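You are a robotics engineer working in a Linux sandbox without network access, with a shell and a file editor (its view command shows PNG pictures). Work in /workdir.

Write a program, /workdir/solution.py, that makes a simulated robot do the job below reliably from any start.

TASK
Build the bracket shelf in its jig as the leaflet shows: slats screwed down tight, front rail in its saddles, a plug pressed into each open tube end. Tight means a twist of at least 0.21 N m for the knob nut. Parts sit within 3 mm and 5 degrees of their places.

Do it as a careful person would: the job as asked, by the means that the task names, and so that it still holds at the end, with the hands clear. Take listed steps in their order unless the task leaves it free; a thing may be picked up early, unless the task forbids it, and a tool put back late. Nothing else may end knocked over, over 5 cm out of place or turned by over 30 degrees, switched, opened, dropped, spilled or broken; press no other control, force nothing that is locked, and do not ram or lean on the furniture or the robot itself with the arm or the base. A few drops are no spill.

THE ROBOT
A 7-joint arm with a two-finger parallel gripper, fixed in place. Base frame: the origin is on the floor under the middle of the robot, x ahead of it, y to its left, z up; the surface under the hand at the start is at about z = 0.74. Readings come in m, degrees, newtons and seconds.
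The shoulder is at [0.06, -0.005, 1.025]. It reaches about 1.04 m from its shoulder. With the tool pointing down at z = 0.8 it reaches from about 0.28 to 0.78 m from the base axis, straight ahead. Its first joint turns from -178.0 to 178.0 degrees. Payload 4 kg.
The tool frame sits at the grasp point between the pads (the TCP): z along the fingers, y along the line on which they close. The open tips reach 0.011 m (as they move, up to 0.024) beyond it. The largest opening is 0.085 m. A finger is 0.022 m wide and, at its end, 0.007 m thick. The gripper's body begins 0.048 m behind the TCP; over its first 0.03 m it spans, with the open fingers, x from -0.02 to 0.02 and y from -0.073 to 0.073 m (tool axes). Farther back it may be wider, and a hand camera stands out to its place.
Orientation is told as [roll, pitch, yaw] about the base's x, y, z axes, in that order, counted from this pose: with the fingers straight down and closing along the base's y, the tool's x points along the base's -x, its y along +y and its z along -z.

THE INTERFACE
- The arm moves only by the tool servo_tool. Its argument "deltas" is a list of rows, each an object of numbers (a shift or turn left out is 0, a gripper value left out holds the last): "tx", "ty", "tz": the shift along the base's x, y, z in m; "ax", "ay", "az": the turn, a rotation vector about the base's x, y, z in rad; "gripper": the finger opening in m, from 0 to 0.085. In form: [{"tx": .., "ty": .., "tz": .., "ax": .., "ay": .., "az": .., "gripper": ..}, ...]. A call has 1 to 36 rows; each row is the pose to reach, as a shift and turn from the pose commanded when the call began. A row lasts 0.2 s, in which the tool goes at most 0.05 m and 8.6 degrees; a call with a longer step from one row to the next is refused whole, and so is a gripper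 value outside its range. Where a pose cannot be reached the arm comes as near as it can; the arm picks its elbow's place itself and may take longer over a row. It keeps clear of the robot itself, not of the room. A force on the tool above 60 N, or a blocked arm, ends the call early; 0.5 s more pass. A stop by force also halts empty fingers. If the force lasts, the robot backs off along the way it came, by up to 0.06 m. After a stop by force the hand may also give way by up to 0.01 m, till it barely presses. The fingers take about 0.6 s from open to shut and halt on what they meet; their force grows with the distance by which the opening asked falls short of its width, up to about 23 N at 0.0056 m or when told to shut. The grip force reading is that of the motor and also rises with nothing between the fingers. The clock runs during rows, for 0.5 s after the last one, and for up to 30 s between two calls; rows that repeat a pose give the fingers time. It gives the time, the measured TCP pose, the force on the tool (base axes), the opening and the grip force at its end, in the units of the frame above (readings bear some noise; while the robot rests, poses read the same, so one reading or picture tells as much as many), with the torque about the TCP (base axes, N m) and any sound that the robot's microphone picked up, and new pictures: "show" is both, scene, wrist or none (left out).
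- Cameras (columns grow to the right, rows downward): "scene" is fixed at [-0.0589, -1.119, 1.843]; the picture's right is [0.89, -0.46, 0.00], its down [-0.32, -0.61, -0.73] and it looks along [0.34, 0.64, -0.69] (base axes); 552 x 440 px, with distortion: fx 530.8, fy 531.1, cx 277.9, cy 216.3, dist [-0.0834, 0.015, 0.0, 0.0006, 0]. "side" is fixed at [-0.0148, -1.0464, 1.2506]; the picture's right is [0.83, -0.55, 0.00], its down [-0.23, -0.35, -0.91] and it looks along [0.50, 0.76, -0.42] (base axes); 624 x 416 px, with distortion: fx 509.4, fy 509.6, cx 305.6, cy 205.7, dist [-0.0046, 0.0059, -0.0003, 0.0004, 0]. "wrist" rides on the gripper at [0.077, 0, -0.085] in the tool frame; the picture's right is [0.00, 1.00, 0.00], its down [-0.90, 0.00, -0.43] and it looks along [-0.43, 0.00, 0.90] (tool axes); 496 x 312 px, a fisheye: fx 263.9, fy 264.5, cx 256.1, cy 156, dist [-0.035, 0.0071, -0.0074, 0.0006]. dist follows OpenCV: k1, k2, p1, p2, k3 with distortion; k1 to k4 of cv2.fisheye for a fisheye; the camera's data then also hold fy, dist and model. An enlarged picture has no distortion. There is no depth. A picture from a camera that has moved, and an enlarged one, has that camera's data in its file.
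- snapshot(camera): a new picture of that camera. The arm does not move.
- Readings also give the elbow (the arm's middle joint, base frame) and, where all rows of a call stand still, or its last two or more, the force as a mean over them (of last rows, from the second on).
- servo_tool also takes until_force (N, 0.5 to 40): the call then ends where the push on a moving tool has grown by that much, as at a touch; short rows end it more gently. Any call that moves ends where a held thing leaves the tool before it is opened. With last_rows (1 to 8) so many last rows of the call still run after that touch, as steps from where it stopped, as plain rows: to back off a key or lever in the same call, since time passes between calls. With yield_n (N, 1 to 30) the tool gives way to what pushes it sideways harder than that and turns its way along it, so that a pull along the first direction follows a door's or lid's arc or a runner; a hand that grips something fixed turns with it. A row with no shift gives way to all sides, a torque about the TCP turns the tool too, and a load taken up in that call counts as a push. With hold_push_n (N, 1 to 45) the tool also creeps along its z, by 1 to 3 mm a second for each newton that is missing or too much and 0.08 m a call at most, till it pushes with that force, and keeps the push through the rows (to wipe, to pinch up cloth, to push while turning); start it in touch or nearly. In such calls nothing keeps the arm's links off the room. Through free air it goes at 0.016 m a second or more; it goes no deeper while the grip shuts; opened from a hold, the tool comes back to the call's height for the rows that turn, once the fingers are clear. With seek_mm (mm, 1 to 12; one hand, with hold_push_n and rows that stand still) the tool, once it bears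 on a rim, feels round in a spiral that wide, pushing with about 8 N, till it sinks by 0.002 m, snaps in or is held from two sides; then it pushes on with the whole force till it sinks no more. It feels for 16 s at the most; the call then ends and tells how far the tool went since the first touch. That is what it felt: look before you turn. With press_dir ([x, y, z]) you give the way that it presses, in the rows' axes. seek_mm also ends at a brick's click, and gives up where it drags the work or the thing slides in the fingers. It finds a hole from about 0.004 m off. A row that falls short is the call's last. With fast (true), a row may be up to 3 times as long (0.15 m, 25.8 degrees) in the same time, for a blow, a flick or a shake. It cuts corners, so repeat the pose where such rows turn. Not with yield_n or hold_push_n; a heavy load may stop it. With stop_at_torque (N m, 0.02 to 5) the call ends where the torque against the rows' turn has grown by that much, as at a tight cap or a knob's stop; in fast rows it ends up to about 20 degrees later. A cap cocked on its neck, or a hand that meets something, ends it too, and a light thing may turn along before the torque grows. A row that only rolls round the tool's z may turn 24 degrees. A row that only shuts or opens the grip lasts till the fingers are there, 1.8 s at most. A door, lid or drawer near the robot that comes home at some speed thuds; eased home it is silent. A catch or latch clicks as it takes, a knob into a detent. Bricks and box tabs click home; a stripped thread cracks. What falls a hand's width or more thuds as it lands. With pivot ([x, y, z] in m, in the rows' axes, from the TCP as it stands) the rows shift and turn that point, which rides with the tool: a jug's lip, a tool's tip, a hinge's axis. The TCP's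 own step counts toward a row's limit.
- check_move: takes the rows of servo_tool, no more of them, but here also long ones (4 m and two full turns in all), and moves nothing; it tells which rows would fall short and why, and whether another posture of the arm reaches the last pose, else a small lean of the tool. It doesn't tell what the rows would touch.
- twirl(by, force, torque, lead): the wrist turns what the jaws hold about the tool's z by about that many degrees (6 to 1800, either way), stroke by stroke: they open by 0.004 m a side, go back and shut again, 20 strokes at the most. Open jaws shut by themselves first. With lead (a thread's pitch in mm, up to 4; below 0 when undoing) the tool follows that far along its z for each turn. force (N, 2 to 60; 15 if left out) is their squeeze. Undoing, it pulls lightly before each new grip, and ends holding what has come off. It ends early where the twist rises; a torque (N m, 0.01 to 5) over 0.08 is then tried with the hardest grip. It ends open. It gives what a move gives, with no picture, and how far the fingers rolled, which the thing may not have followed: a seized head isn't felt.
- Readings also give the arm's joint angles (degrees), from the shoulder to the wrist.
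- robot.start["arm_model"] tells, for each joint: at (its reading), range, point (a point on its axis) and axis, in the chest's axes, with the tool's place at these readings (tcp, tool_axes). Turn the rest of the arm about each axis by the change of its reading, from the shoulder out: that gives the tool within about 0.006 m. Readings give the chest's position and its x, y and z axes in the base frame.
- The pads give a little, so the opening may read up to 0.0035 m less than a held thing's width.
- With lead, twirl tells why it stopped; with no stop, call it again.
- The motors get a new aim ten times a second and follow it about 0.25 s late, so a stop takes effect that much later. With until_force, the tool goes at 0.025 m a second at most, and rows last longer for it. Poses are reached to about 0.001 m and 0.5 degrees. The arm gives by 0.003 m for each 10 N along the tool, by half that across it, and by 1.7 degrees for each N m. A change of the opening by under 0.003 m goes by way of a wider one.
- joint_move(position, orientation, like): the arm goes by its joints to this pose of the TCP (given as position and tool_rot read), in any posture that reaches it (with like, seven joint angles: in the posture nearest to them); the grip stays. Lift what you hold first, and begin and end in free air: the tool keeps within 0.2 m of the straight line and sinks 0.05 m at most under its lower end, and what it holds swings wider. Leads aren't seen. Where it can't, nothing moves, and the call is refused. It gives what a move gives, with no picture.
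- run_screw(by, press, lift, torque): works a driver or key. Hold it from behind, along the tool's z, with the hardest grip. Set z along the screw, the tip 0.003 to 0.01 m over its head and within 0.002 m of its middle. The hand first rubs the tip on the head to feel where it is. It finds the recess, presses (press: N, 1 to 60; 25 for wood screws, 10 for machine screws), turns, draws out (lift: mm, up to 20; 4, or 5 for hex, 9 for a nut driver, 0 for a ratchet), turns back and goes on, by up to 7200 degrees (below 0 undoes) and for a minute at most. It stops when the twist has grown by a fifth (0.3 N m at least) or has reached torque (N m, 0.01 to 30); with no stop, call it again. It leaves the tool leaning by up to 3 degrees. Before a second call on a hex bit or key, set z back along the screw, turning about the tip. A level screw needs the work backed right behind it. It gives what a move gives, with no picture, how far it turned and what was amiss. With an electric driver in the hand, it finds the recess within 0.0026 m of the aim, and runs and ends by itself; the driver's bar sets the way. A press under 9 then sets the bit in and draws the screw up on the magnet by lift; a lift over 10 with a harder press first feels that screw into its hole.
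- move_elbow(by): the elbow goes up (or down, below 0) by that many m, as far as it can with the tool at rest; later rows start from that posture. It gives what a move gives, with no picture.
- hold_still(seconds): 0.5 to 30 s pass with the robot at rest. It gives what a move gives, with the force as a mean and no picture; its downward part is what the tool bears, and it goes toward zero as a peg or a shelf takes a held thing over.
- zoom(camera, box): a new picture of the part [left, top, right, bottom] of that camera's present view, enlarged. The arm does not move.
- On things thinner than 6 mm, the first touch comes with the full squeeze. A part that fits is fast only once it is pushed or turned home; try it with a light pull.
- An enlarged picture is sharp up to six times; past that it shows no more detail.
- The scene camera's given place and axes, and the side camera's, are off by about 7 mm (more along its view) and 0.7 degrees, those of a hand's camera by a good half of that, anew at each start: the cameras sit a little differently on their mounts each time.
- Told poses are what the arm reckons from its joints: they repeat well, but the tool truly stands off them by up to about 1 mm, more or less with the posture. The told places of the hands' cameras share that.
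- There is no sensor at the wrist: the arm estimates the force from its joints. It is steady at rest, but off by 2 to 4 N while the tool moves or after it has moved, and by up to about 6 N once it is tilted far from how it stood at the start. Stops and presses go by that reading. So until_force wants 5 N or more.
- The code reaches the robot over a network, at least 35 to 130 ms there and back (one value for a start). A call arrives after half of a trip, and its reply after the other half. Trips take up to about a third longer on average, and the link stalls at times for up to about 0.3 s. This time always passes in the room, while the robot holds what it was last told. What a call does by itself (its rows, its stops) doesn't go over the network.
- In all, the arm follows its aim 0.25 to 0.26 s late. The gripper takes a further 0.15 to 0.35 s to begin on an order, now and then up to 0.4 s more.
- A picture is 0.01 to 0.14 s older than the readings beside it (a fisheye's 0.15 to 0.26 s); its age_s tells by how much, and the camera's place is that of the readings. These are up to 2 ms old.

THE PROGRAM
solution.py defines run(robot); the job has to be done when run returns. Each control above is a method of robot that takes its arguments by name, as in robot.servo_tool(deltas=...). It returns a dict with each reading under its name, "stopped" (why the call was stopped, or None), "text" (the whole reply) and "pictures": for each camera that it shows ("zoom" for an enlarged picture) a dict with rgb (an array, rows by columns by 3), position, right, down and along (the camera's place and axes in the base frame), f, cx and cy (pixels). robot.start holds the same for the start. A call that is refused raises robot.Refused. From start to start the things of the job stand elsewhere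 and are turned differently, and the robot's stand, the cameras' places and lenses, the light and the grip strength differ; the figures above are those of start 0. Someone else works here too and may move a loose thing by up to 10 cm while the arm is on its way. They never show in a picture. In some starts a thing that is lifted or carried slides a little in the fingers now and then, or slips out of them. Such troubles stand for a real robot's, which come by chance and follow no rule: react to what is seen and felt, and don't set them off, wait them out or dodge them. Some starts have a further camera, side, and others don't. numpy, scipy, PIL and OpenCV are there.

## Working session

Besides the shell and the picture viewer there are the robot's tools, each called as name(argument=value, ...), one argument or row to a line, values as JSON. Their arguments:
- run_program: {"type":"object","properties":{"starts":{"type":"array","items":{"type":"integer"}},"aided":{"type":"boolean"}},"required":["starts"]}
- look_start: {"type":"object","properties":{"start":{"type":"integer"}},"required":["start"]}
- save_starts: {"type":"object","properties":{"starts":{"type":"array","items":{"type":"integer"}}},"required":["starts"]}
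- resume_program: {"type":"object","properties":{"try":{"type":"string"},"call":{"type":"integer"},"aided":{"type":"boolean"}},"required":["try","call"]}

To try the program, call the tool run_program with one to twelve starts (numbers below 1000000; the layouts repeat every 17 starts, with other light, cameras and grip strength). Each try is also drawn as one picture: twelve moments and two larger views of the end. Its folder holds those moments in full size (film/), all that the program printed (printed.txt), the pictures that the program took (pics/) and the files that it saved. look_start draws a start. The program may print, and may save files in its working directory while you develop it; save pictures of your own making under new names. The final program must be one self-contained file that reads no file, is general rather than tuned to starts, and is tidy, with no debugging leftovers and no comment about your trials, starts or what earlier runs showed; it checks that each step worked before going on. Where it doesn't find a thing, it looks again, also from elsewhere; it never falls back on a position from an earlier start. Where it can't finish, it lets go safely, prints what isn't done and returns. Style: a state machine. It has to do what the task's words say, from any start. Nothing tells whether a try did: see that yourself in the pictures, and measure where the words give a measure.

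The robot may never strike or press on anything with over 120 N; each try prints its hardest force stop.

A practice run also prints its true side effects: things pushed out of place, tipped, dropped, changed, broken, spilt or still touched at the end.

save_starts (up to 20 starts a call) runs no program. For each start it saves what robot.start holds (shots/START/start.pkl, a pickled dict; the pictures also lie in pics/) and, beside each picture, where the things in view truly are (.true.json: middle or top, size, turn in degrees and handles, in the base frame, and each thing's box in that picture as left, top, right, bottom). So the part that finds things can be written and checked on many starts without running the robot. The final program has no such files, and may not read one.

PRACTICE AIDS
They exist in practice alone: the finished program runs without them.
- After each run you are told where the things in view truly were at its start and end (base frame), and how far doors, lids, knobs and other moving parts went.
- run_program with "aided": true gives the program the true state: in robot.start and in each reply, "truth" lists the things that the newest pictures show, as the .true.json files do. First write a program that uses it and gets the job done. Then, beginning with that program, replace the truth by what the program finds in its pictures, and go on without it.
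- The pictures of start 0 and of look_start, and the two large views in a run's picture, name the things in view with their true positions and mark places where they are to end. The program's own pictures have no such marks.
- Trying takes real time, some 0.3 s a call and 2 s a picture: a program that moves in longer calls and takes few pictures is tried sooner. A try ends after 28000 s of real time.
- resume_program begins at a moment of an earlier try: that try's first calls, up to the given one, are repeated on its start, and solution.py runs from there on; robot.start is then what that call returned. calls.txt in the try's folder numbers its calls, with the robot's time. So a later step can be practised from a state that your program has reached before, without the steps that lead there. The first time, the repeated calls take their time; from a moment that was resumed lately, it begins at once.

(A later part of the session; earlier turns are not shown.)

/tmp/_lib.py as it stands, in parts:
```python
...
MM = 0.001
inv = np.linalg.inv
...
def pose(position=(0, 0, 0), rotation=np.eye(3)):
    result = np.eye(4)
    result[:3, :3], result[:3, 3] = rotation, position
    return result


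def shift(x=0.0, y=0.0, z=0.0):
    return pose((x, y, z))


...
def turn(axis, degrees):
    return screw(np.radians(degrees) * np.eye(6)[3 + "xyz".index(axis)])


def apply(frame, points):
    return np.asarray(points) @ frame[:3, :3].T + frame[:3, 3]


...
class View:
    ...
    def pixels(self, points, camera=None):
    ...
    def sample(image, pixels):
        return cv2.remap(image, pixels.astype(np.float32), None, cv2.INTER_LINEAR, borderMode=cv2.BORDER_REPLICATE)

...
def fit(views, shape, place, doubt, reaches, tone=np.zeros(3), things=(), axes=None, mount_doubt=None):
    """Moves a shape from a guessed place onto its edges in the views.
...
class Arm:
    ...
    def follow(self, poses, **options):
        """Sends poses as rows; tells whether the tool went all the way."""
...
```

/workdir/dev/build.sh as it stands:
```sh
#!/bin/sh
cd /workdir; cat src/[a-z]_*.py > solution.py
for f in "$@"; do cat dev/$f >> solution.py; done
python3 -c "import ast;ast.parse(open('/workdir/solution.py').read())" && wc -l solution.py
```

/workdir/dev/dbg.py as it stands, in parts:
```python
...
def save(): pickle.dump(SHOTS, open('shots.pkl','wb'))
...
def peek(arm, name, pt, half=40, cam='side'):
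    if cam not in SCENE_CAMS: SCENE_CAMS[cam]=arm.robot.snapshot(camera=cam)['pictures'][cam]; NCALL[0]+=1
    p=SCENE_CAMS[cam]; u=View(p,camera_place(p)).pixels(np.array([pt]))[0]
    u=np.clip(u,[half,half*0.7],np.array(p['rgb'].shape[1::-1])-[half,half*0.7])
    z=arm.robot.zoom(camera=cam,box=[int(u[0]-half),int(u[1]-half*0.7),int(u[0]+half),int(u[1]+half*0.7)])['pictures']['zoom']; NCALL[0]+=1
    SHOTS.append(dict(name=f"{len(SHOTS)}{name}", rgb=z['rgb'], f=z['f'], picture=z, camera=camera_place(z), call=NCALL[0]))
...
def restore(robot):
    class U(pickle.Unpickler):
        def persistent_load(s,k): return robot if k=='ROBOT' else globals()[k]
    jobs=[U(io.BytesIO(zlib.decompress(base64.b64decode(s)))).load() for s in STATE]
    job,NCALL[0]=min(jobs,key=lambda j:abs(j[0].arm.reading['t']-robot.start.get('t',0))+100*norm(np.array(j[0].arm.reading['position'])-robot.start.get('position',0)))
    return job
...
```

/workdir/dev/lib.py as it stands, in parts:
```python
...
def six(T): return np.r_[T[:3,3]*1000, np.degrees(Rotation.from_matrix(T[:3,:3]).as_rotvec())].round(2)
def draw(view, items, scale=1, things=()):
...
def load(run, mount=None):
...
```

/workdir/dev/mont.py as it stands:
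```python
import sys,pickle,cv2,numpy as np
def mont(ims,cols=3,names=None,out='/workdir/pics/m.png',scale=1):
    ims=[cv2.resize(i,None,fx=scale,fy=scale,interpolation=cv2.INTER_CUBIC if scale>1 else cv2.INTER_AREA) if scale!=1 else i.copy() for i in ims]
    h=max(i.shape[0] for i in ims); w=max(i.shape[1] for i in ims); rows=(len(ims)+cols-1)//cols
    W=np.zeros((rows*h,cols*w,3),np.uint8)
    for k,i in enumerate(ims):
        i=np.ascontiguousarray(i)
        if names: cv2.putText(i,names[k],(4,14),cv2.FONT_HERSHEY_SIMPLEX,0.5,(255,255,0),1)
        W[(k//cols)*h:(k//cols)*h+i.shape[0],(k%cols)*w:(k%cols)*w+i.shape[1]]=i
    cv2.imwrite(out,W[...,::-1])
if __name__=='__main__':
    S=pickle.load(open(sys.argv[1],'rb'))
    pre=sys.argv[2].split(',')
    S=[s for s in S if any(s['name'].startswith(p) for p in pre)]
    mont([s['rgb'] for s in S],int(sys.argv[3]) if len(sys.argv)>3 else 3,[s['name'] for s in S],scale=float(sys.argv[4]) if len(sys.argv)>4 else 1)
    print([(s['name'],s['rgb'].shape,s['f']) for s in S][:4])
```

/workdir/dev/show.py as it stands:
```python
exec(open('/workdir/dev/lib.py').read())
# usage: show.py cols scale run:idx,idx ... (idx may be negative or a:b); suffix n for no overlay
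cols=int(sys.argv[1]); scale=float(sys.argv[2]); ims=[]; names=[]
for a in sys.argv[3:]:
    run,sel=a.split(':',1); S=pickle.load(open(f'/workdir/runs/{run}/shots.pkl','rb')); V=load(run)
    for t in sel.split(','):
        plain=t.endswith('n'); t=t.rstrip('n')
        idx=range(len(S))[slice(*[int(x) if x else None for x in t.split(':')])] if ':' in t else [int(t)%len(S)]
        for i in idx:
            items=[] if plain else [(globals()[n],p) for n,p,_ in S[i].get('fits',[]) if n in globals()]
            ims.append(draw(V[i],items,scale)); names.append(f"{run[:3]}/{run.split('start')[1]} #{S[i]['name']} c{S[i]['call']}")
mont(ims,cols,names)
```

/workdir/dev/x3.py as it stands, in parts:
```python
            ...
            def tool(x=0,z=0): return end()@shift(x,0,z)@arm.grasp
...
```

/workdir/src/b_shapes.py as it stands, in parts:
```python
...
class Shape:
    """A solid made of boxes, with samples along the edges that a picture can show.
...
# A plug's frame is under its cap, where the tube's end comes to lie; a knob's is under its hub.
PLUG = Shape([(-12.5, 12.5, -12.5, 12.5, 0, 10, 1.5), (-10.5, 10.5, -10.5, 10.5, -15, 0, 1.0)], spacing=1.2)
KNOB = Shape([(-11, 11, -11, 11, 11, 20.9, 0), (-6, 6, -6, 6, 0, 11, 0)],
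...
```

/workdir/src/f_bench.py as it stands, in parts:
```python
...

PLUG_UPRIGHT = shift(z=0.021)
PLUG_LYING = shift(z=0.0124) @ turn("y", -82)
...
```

```bash
cd /workdir; head -62 runs/020_start0/printed.txt | cut -c1-260; python3 dev/show.py 7 0.55 020_start0:0:28
```

```text
  [219] servo 1  t=268.8 p=[516.9 -211.4 1025.2] F=[-0.7 -0.2 1.3] w=41.9 
  [220] joint   t=271.9 p=[417.4 -172.4 1334.3] F=[-0.5 1.5 1.4] w=41.9 
  [221] joint   t=274.7 p=[594.5 -72.9 1112.9] F=[-0.2 1.7 0.3] w=41.9 
  [222] joint   t=277.8 p=[483.3 276.7 962.0] F=[0.7 -2.2 0.4] w=41.9 
  [223] joint   t=280.2 p=[399.6 318.1 817.7] F=[-0.4 -0.8 0.9] w=41.9 
  [224] servo 1  t=280.9 p=[399.9 317.9 817.8] F=[-0.2 -1.1 0.9] w=41.9 
  fit PLUG [-0.81 -0.86 -0.16 -0.    0.   -0.89] 0.7
  [226] servo 1  t=281.8 p=[398.4 328.0 807.7] F=[0.1 -1.4 -0.6] w=41.9 
  [227] servo 8 {'until_force': 10} t=284.0 p=[398.8 354.4 784.7] F=[-0.1 -1.5 0.6] w=41.9 
  [228] servo 2  t=284.9 p=[398.8 354.3 784.8] F=[-0.3 -1.5 0.0] w=41.9 
  [229] servo 2  t=285.9 p=[398.6 355.4 784.9] F=[-0.2 -1.3 -0.3] w=41.9 
  [230] servo 2  t=286.8 p=[398.6 355.6 786.2] F=[-0.2 -1.4 0.2] w=41.9 
  [231] servo 1  t=288.0 p=[398.5 355.6 786.0] F=[0.1 -1.4 0.2] w=25.3 
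  [232] servo 5  t=289.6 p=[399.4 354.8 835.3] F=[-1.5 -1.5 -0.5] w=25.3 
  [233] servo 1  t=290.3 p=[399.2 355.0 835.2] F=[-1.6 -1.2 -0.4] w=25.3 
  fit PLUG [-0.08  0.1   0.05 -0.03 -1.03  0.02] 0.92
  [235] joint   t=292.4 p=[440.3 341.7 899.9] F=[-0.2 -2.2 -0.2] w=24.8 
  [236] joint   t=298.1 p=[575.4 398.7 985.5] F=[0.5 -0.7 0.7] w=24.8 
  [237] joint   t=299.5 p=[550.7 372.4 809.7] F=[-0.7 1.3 1.2] w=24.8 
  [238] servo 2  t=300.7 p=[550.9 372.3 778.6] F=[1.0 1.4 1.5] w=24.8 
  [239] servo 4 {'until_force': 6} t=302.1 p=[551.0 372.8 771.1] F=[-1.1 1.1 5.0] w=24.8 
  [240] servo 1  t=303.0 p=[551.2 372.7 768.9] F=[0.1 2.1 -0.1] w=41.3 
  [241] servo 4  t=304.4 p=[525.2 372.5 811.9] F=[0.8 0.2 -0.4] w=41.3 
laid [ 54.9  475.38  13.4   -0.09 -82.1    0.07]
  [244] servo 1  t=306.0 p=[524.9 372.5 811.9] F=[1.0 0.1 -0.2] w=41.9 
  [245] joint   t=308.5 p=[603.9 346.6 894.1] F=[0.3 0.9 0.2] w=41.9 
  [246] joint   t=311.0 p=[571.3 372.5 817.3] F=[-0.7 2.5 0.0] w=41.9 
  [247] servo 1  t=311.7 p=[571.4 372.5 817.6] F=[-0.5 2.1 0.3] w=41.9 
  fit PLUG [ 1.25 -0.04 -0.46  0.26  3.    0.08] 0.68
lying [ 56.12 475.35  13.07   0.18 -79.1   -0.05] 10.848013605378073
  [249] servo 1  t=312.7 p=[572.6 372.9 802.6] F=[0.2 2.1 0.5] w=41.9 
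  [250] servo 8 {'until_force': 10} t=315.0 p=[566.3 373.4 768.0] F=[-0.3 2.0 3.0] w=41.9 
  [251] servo 2  t=316.0 p=[566.6 373.5 767.6] F=[-0.3 1.8 2.2] w=41.9 
  [252] servo 2  t=316.9 p=[566.1 372.7 768.5] F=[-0.5 1.6 2.0] w=41.9 
  [253] servo 2  t=317.9 p=[566.4 373.2 768.1] F=[0.1 2.7 1.4] w=41.9 
  [254] servo 1  t=319.6 p=[566.4 373.2 768.1] F=[0.9 2.5 1.7] w=24.8 
  [255] servo 5  t=321.2 p=[566.5 373.1 818.9] F=[1.5 1.4 -1.7] w=24.8 
  [256] joint   t=325.8 p=[431.3 158.8 1196.8] F=[1.1 1.3 1.3] w=24.8 
  [257] joint   t=328.5 p=[232.4 8.8 986.7] F=[2.6 1.6 -0.1] w=24.8 
  [258] servo 1  t=329.2 p=[232.8 8.9 986.8] F=[2.4 1.7 0.5] w=24.8 
  fit PLUG [ 0.02  0.12 -0.65  0.09  2.25 -0.13] 0.81
  fit BRACKET [-0. -0. -0.  0.  0. -0.] 0.0
  [260] servo 2  t=330.3 p=[237.8 9.0 951.1] F=[0.7 2.5 1.4] w=24.8 
  [261] servo 4  t=331.7 p=[248.3 9.5 951.2] F=[0.5 2.6 0.5] w=24.8 
  [262] servo 1  t=332.4 p=[248.2 9.5 951.2] F=[0.6 2.8 0.8] w=24.8 
  [266] servo 7 {'until_force': 6} t=334.2 p=[257.9 9.0 951.6] F=[0.4 2.1 0.8] w=24.8 stopped in row 5: the force on the tool changed by as much as was asked; the commanded pose now lies on the row's line, as far along as the tool got
short 0.009755638352823332
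  [267] servo 1  t=335.0 p=[257.7 9.0 951.5] F=[0.5 1.8 1.2] w=24.8 
  [270] servo 10 {'hold_push_n': 20 'seek_mm': 4 'press_dir': [0.9999989776119964 -0.0011153142861338925 0.0008949016740209203]} t=337.8 p=[270.0 8.0 952.5] F=[-1.4 0.0 -0.6] w=24.8 the tool went since the first touch: [0.0109, -0.0007, 0.0004] | stopped in ro
short -0.0023462700020745767 [-2.39 -0.91 -1.13  0.22  2.35  0.17] [-8.03, 1.94, 3.49]
  [271] servo 1  t=338.5 p=[270.0 8.1 952.6] F=[-1.2 -0.1 -1.0] w=24.8 
  [274] servo 1  t=339.8 p=[270.0 8.1 952.7] F=[-0.6 0.2 -0.1] w=40.0 
  [275] servo 4  t=341.2 p=[270.8 8.9 1003.0] F=[0.1 0.8 -0.6] w=40.0 
  [276] servo 1  t=341.9 p=[270.6 8.9 1002.6] F=[-0.5 0.9 -0.7] w=40.0 
STATE armleft call 278 t 341.9
  [279] servo 1  t=343.6 p=[270.6 8.9 1002.6] F=[-0.4 1.1 -0.9] w=41.9 
  [280] joint   t=349.6 p=[294.8 39.8 1004.3] F=[-0.5 2.1 1.2] w=41.9 
  [281] joint   t=354.0 p=[314.1 81.8 1005.1] F=[0.8 0.1 -0.2] w=41.9 
  [282] joint   t=357.3 p=[389.7 140.3 951.3] F=[-2.1 2.8 0.8] w=41.9 
  [283] joint   t=360.5 p=[402.7 237.4 836.7] F=[-0.3 0.8 0.1] w=41.9 
  [284] joint   t=364.8 p=[346.4 425.7 817.4] F=[-0.2 -0.5 1.0] w=41.9 
  [285] servo 1  t=365.6 p=[346.5 425.7 817.6] F=[-0.1 -0.5 0.9] w=41.9 
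```

View /workdir/pics/m.png

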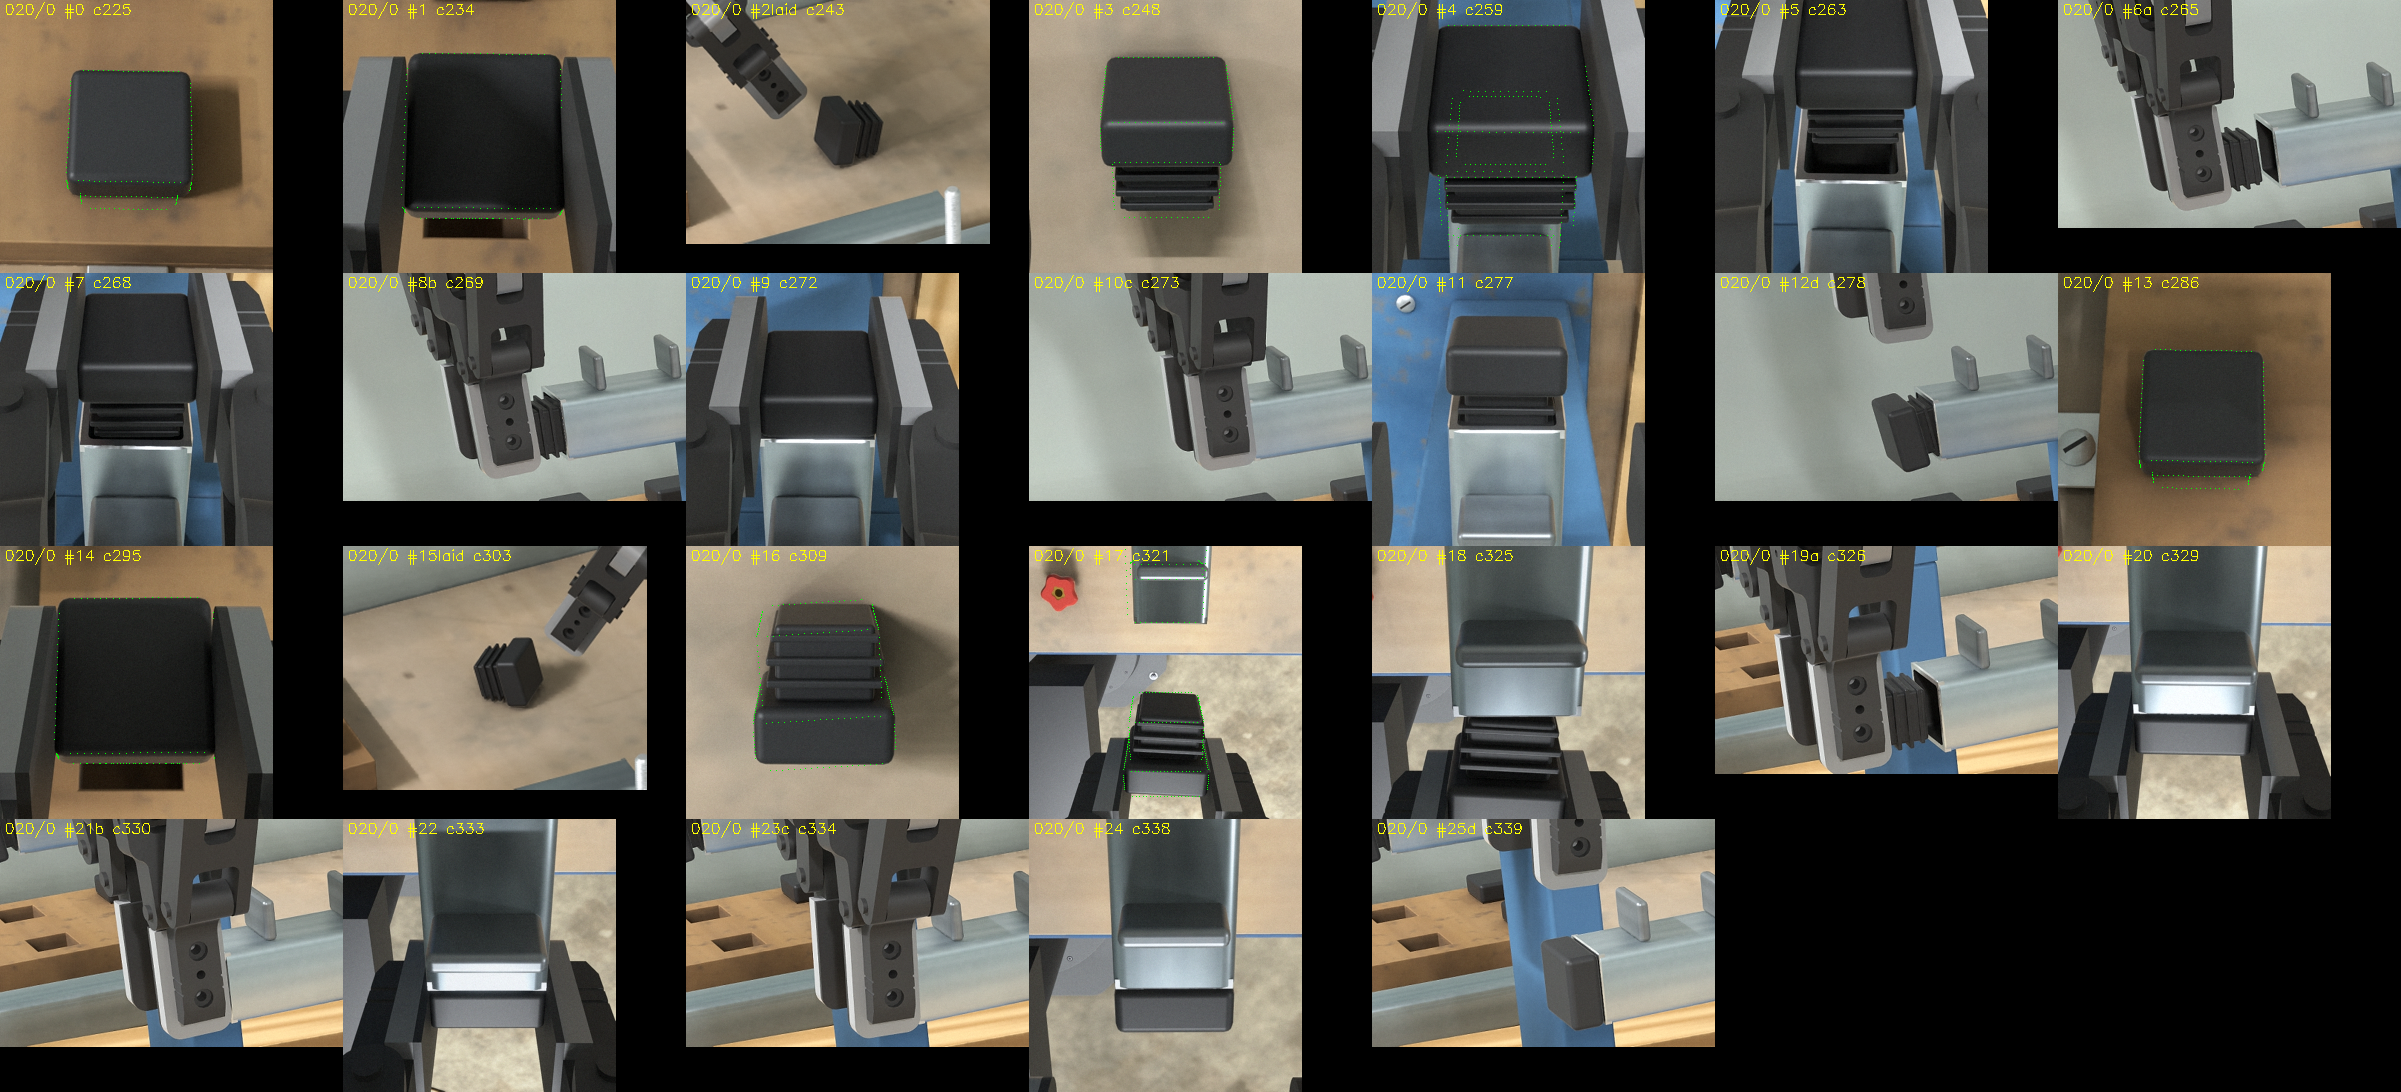

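```bash
cd /workdir; python3 dev/show.py 4 1.0 020_start0:7n,9n,8n,10n,20n,22n,21n,23n; grep -n "\[270\]" runs/020_start0/printed.txt | cut -c200-500
```

```text
since the first touch: [0.0109, -0.0007, 0.0004] | stopped in row 10: it sank and bears again, or is held from two sides; the commanded pose is now the measured one
```

View /workdir/pics/m.png

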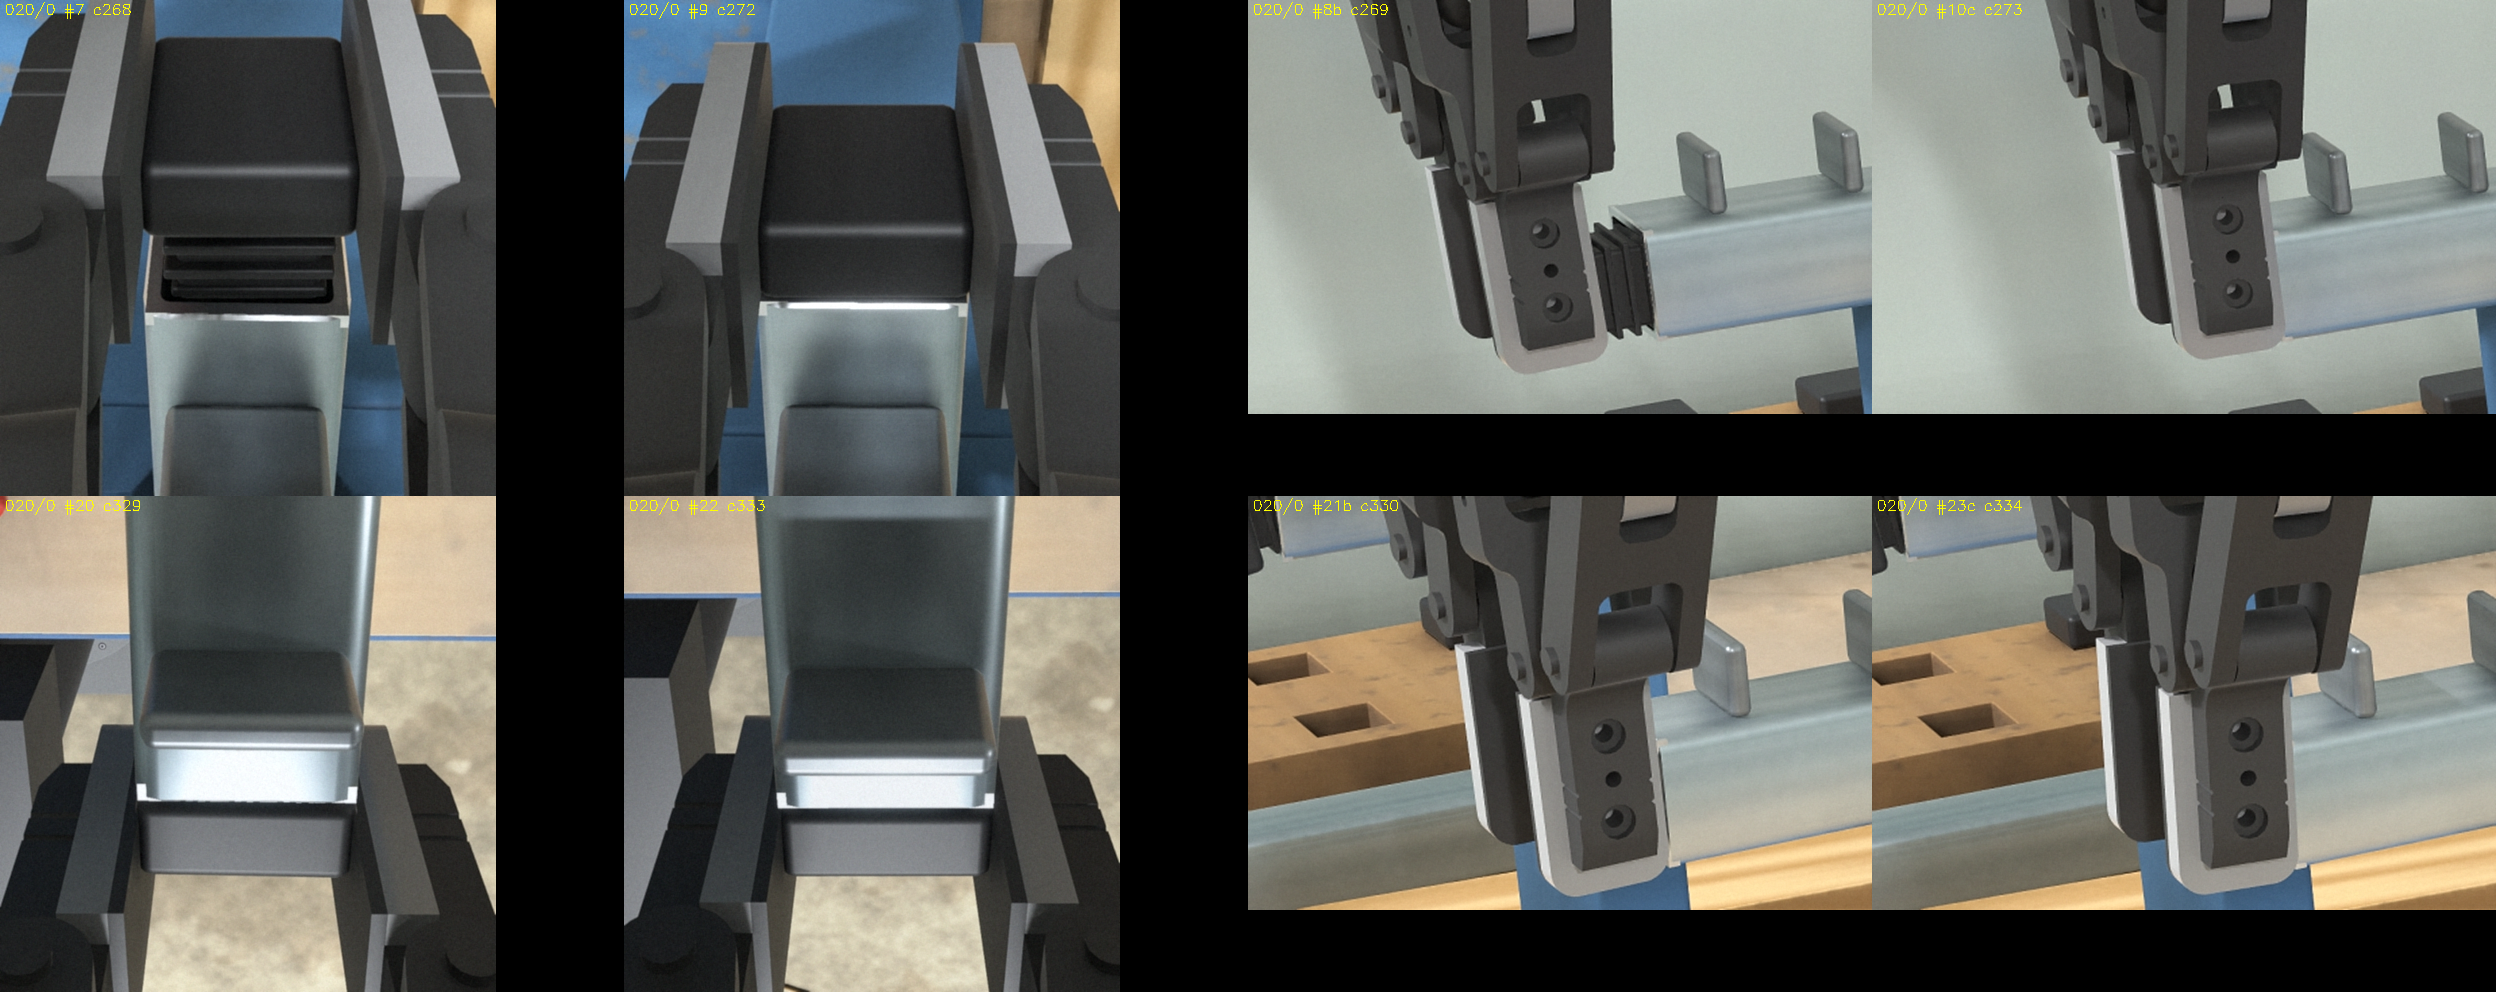

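```bash
cd /workdir; cat > /tmp/p1.py <<'EOF'
exec(open('/workdir/dev/lib.py').read())
V=load('018_start0'); W=load('020_start0')
def rect(v,frame,xs,ys,res=0.05):
    X,Y=np.meshgrid(np.arange(*xs,res),np.arange(*ys,res)[::-1])
    P=apply(frame,np.stack([X,Y,0*X],-1)*MM)
    im=v.sample(v.picture['rgb'],v.pixels(P)); im=(255*(im/255.)**0.55).astype(np.uint8)
    for x in range(int(xs[0]),int(xs[1])):
        c=int((x-xs[0])/res); im[:(14 if x%5==0 else 6),c]=(255,0,0)
    for y in range(int(ys[0]),int(ys[1])):
        r=len(im)-1-int((y-ys[0])/res); im[r,:(14 if y%5==0 else 6)]=(255,0,0)
    return im
S=pickle.load(open('runs/020_start0/shots.pkl','rb'))
ims=[]
for i in (3,16):
    p=S[i]['fits'][0][1]
    for h in (12.5,10.3):
        ims.append(rect(W[i],p@shift(x=h*MM)@turn('y',90)@turn('z',90),(-16,16),(-20,15)))
mont(ims,4)
EOF
python3 /tmp/p1.py
```

```text
(no output)
```

View /workdir/pics/m.png

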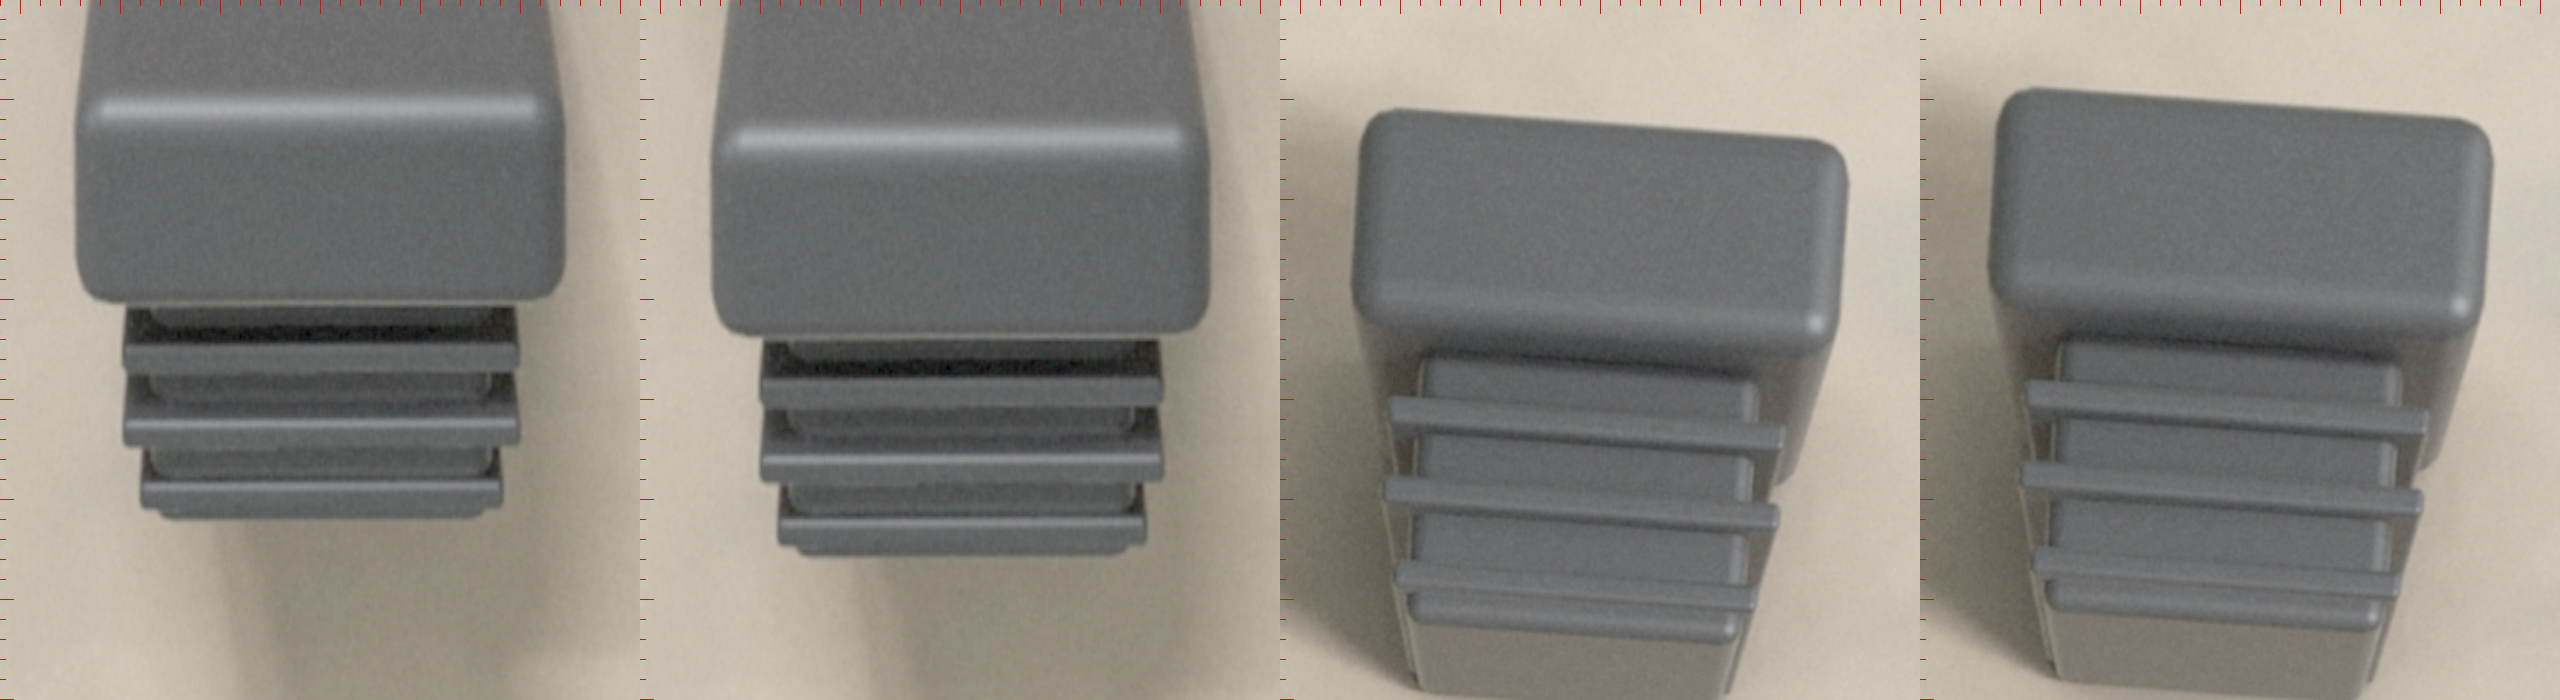

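```bash
cd /workdir; cat > dev/x4.py <<'EOF'

def run(robot):
    job=restore(robot); arm,bench,hand=job.arm,job.bench,job.hand
    arm.reading=robot.hold_still(seconds=0.5); arm.aim=arm.tool; print(arm.reading['position'],arm.reading['tool_rot'],arm.reading['ft_force'])
    home=arm.aim
    def st(): print('     ',arm.reading['tool_rot'],arm.reading.get('mean force'),arm.reading['ft_torque'])
    try:
        for d in (0.5,1,1.5,2,2.5,3,3.5,4,4.5):
            arm.follow([shift(x=d*MM)@home]*3); st()
            if 'snap' in arm.reading['text']: break
        peek(arm,'c',home[:3,3],20)
    finally:
        save()
EOF
dev/build.sh dbg.py state.py x4.py
```

```text
1200 solution.py
```

resume_program(
  try="020_start0",
  call=271,
)

```text
start 0: the program ran to its end; ended at 357 s after 12 calls; force stops 0; side effects: shelf plug3 is still touched; picture: runs/021_start0/film.png
truly, at the start (base frame, m): shelf bracket middle [0.448, -0.417, 0.752], turned 170.0 degrees; shelf bracket middle [0.38, -0.51, 0.752], turned 159.0 degrees; pine slat middle [0.396, 0.097, 0.747], turned -2.0 degrees; pine slat middle [0.446, 0.203, 0.747], turned -5.0 degrees; front rail middle [0.446, 0.283, 0.752], turned -1.0 degrees; knob nut middle [0.258, -0.121, 0.75], turned 43.0 degrees; knob nut middle [0.489, -0.468, 0.75], turned -84.0 degrees; knob nut middle [0.354, -0.455, 0.75], turned -56.0 degrees; knob nut middle [0.39, -0.541, 0.75], turned -108.0 degrees; tube plug middle [0.338, 0.426, 0.758], turned -90.0 degrees; tube plug middle [0.338, 0.37, 0.758], turned -90.0 degrees; tube plug middle [0.398, 0.426, 0.758], turned -90.0 degrees; tube plug middle [0.398, 0.37, 0.758], turned -90.0 degrees; tube plug middle [0.458, 0.426, 0.758], turned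 -90.0 degrees; tube plug middle [0.458, 0.37, 0.758], turned -90.0 degrees
truly, at the end (base frame, m): shelf bracket middle [0.406, 0.008, 0.866], turned -90.0 degrees; shelf bracket middle [0.405, -0.212, 0.866], turned -90.0 degrees; pine slat middle [0.396, 0.097, 0.747], turned -2.0 degrees; pine slat middle [0.446, 0.203, 0.747], turned -5.0 degrees; front rail middle [0.446, 0.283, 0.752], turned -1.0 degrees; knob nut middle [0.258, -0.121, 0.75], turned 43.0 degrees; knob nut middle [0.489, -0.468, 0.75], turned -84.0 degrees; knob nut middle [0.354, -0.455, 0.75], turned -56.0 degrees; knob nut middle [0.39, -0.541, 0.75], turned -108.0 degrees; tube plug middle [0.517, -0.212, 0.951], turned -180.0 degrees; tube plug middle [0.519, 0.008, 0.951], turned -180.0 degrees; tube plug middle [0.398, 0.426, 0.758], turned -90.0 degrees; tube plug middle [0.282, 0.008, 0.94], turned 104.0 degrees; tube plug middle [0.458, 0.426, 0.758], turned -90.0 degrees; tube plug middle [0.458, 0.37, 0.758], turned -90.0 degrees
[0.2681, 0.0094, 0.9526] [-0.5, 1.9, -0.8] [-2.4, 2.2, -2.3]
  [219] servo 3  t=347.4 p=[268.2 9.0 952.4] F=[-4.2 2.3 -1.6] w=24.8 
      [-0.5, 1.9, -0.7] [-3.89, 2.42, -1.7] [-0.43, -0.21, 0.0]
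  [220] servo 3  t=348.6 p=[268.3 9.3 952.6] F=[-4.8 1.9 -2.9] w=24.8 
      [-0.5, 2.0, -0.8] [-4.92, 1.79, -3.2] [-0.48, -0.19, -0.04]
  [221] servo 3  t=349.7 p=[268.3 9.1 952.3] F=[-7.3 1.8 -0.4] w=24.8 
      [-0.6, 2.0, -0.8] [-7.14, 1.78, -0.5] [-0.51, -0.21, -0.04]
  [222] servo 3  t=350.9 p=[268.3 9.1 952.3] F=[-7.2 1.8 -0.1] w=24.8 
      [-0.6, 2.1, -0.8] [-7.14, 1.79, -0.26] [-0.48, -0.17, -0.08]
  [223] servo 3  t=352.0 p=[268.3 9.1 952.3] F=[-6.9 1.5 -0.2] w=24.8 
      [-0.6, 2.1, -0.8] [-6.95, 1.63, -0.18] [-0.42, -0.14, -0.09]
  [224] servo 3  t=353.2 p=[268.4 9.0 952.4] F=[-8.5 0.9 -1.9] w=25.3 
      [-0.6, 2.3, -0.8] [-8.68, 1.18, -1.52] [-0.37, -0.05, -0.12]
  [225] servo 3  t=354.4 p=[268.4 9.0 952.4] F=[-8.3 0.7 -1.5] w=25.3 
      [-0.6, 2.3, -0.8] [-8.5, 0.87, -1.65] [-0.3, -0.01, -0.09]
  [226] servo 3  t=355.5 p=[268.4 8.5 952.1] F=[-10.4 0.8 1.0] w=25.3 
      [-0.6, 2.3, -0.8] [-10.67, 0.89, 1.38] [-0.31, 0.03, -0.1]
  [227] servo 3  t=356.7 p=[268.5 8.6 952.1] F=[-11.6 0.5 1.8] w=25.3 
      [-0.6, 2.5, -0.8] [-11.58, 0.41, 2.02] [-0.34, 0.0, -0.13]
```

```bash
cd /workdir; sed -n '264,275p' runs/021_start0/calls.txt | cut -c1-250; sed -n '264,272p' runs/020_start0/calls.txt | cut -c1-250; python3 - <<'EOF'
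p='src/b_shapes.py'; s=open(p).read()
s=s.replace('''PLUG = Shape([(-12.5, 12.5, -12.5, 12.5, 0, 10, 1.5), (-10.5, 10.5, -10.5, 10.5, -15, 0, 1.0)], spacing=1.2)''',
'''PLUG = Shape([(-12.5, 12.5, -12.5, 12.5, 0, 11, 2), (-8.5, 8.5, -8.5, 8.5, -14, 0, 1)]
             + [(-half, half, -half, half, z - 1.3, z, 0.3) for half, z in ((10.2, -3.3), (10.2, -7.1), (9.3, -11))], spacing=1.2)''')
open(p,'w').write(s)
p='src/f_bench.py'; s=open(p).read()
s=s.replace('PLUG_UPRIGHT = shift(z=0.021)','PLUG_UPRIGHT = shift(z=0.020)')
open(p,'w').write(s)
EOF
cat > /tmp/p2.py <<'EOF'
exec(open('/workdir/dev/lib.py').read())
W=load('020_start0'); S=pickle.load(open('runs/020_start0/shots.pkl','rb'))
ims=[]
for i in (3,16):
    p=S[i]['fits'][0][2]@shift(z=-0.001); mid=apply(p,[0,0,0])
    q,ag,_=fit([W[i]],PLUG,p,(3,3,0.7,4,4,4),(5,3,2,1,0.7),axes=pose(mid))
    print(six(inv(pose(mid))@q@inv(p)@pose(mid)),ag,np.degrees(np.arcsin(q[2,2])),q[2,3]); ims.append(draw(W[i],[(PLUG,q)]))
for i in (4,5,7,9,17,18):
    j=4 if i<10 else 17
    p=W[i].tool@inv(W[j].tool)@S[j]['fits'][0][2]@shift(z=-0.001)
    q,ag,_=fit([W[i]],PLUG,p,(2,0.5,1,0.5,4,0.5),(3,2,1,0.7),axes=p)
    print(i,six(inv(W[i].tool)@q@turn('y',90 if i<10 else 90)),ag, np.degrees(np.arcsin((inv(W[i].tool)@q)[2,2]))); ims.append(draw(W[i],[(PLUG,q)]))
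mont(ims,4)
EOF
python3 /tmp/p2.py
```

```text
264 332.3 s snapshot
265 332.3 s zoom
266 334.6 s servo_tool
267 335.3 s servo_tool
268 335.4 s zoom
269 335.5 s zoom
270 344.4 s servo_tool
271 345.2 s servo_tool
272 346.2 s hold_still
273 347.4 s servo_tool
274 348.6 s servo_tool
275 349.7 s servo_tool
264 332.6 s snapshot
265 332.6 s zoom
266 334.2 s servo_tool
267 335.0 s servo_tool
268 335.1 s zoom
269 335.1 s zoom
270 337.8 s servo_tool
271 338.5 s servo_tool
272 338.6 s zoom
[ 1.02  0.   -0.18  0.34  3.85  0.35] 0.8928797901881712 11.701667482839587 0.7527168956412912
[ 0.5   0.3  -0.13 -3.02 -3.79  0.13] 0.8170965779517848 12.877410419634117 0.7527509223599487
4 [ -14.29    0.41   15.26    0.14 -176.16    0.45] 0.9662792907597092 -3.841870826420521
5 [-13.06   0.24  13.26   0.01 179.94  -0.44] 0.8499477343300994 0.05461151259668664
7 [-12.02  -0.2   11.73  -0.07 178.16  -0.61] 0.9082433719503242 1.8384120168227844
9 [ -12.62   -0.05   13.19    0.04 -178.56    0.5 ] 0.3994851568928658 -1.4371723857233378
17 [ 13.84   1.    12.05 179.76   0.22   3.79] 0.8867307988204901 -2.4185836514045915
18 [ 14.11   0.79  11.95 179.95   0.14   4.08] 0.6983636680490175 -2.5960119734908105
```

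View /workdir/pics/m.png

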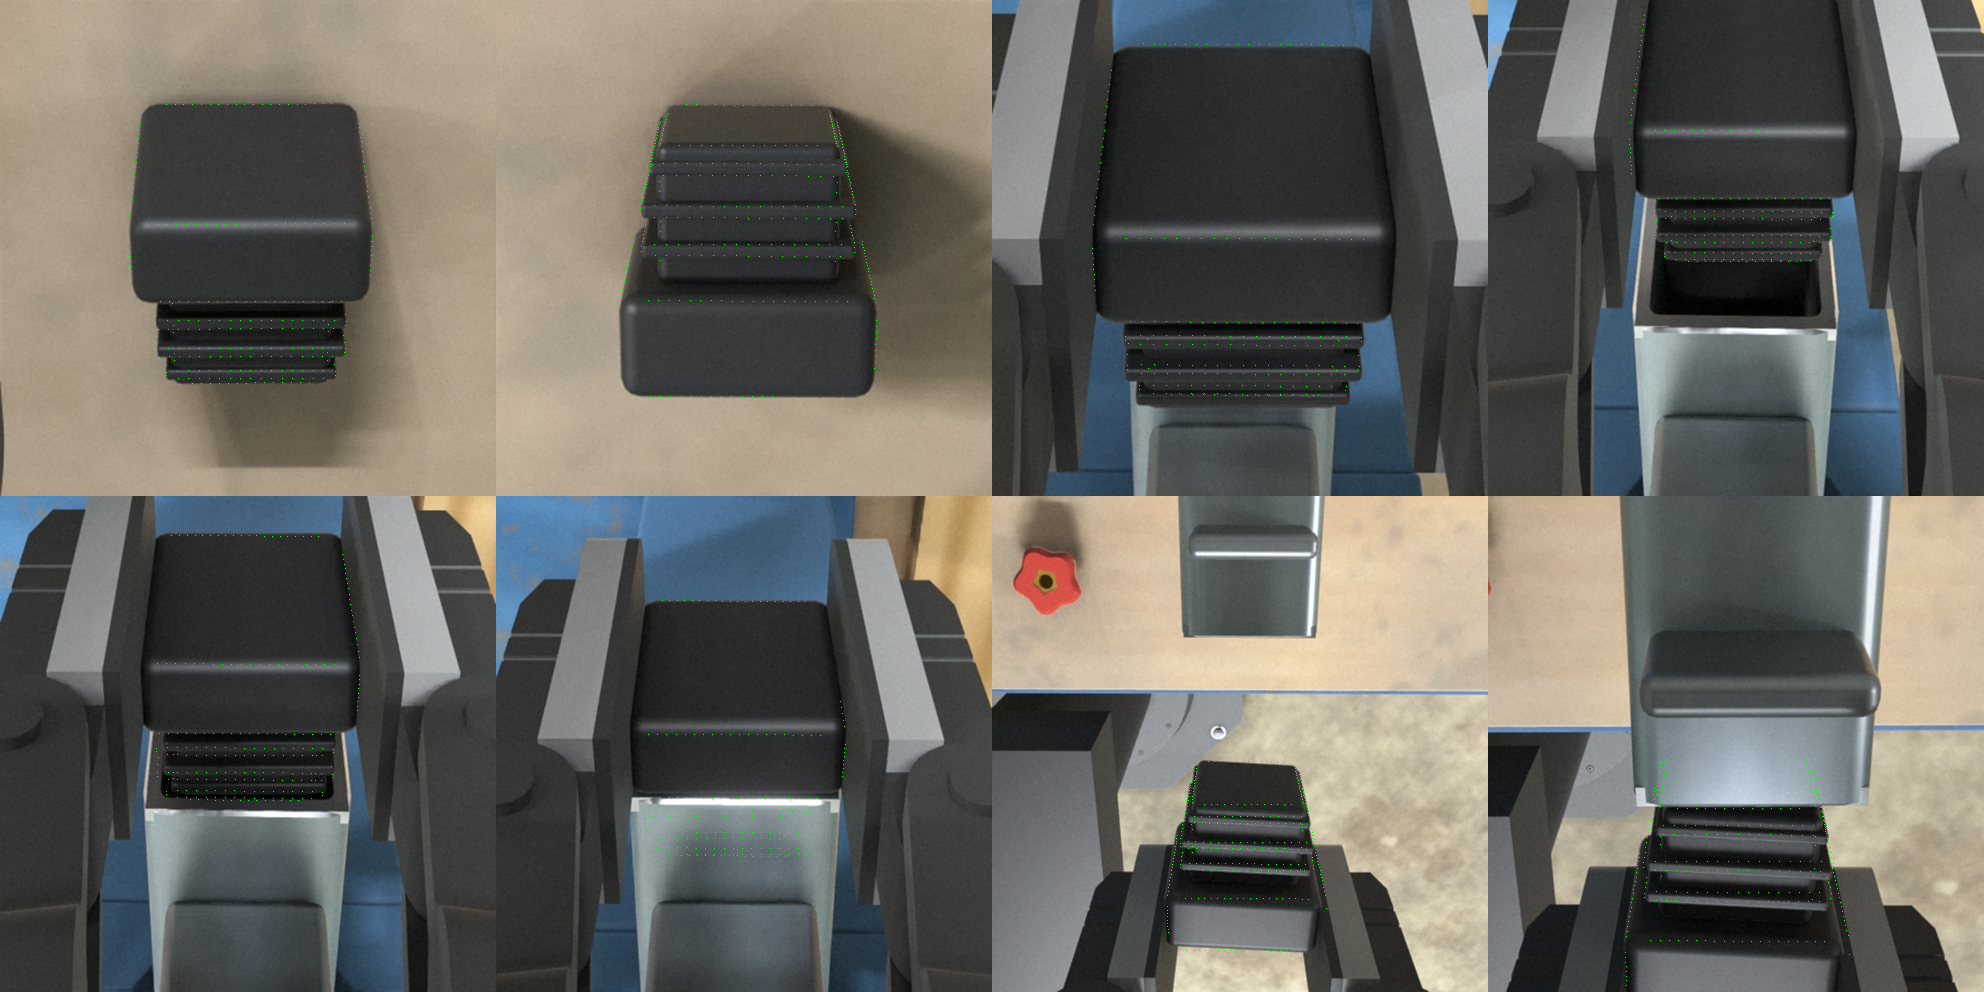

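```bash
cd /workdir; cat > dev/x4.py <<'EOF'

def run(robot):
    job=restore(robot); arm,bench,hand=job.arm,job.bench,job.hand
    arm.reading=robot.hold_still(seconds=0.5); arm.aim=arm.tool; print(arm.reading['position'],arm.reading['tool_rot'],arm.reading['ft_force'])
    home=shift(0,-0.0005,0.0007)@arm.aim
    def st(): print('     ',arm.reading['tool_rot'],arm.reading.get('mean force'),arm.reading['ft_torque'])
    try:
        for d in (4,8,11,13,15,16,17,18,19,20,21,22,23,24,25,26,27,28):
            arm.follow([shift(x=d*MM)@home]*3); print(d,end=''); st()
            if 'snap' in arm.reading['text']: break
        peek(arm,'c',arm.aim[:3,3],20)
        for e in (-2,-4,-6,-8,-10):
            arm.follow([shift(x=(d+e)*MM)@home]*3); print(d+e,end=''); st()
    finally:
        save()
EOF
dev/build.sh dbg.py state.py x4.py
```

```text
1203 solution.py
```

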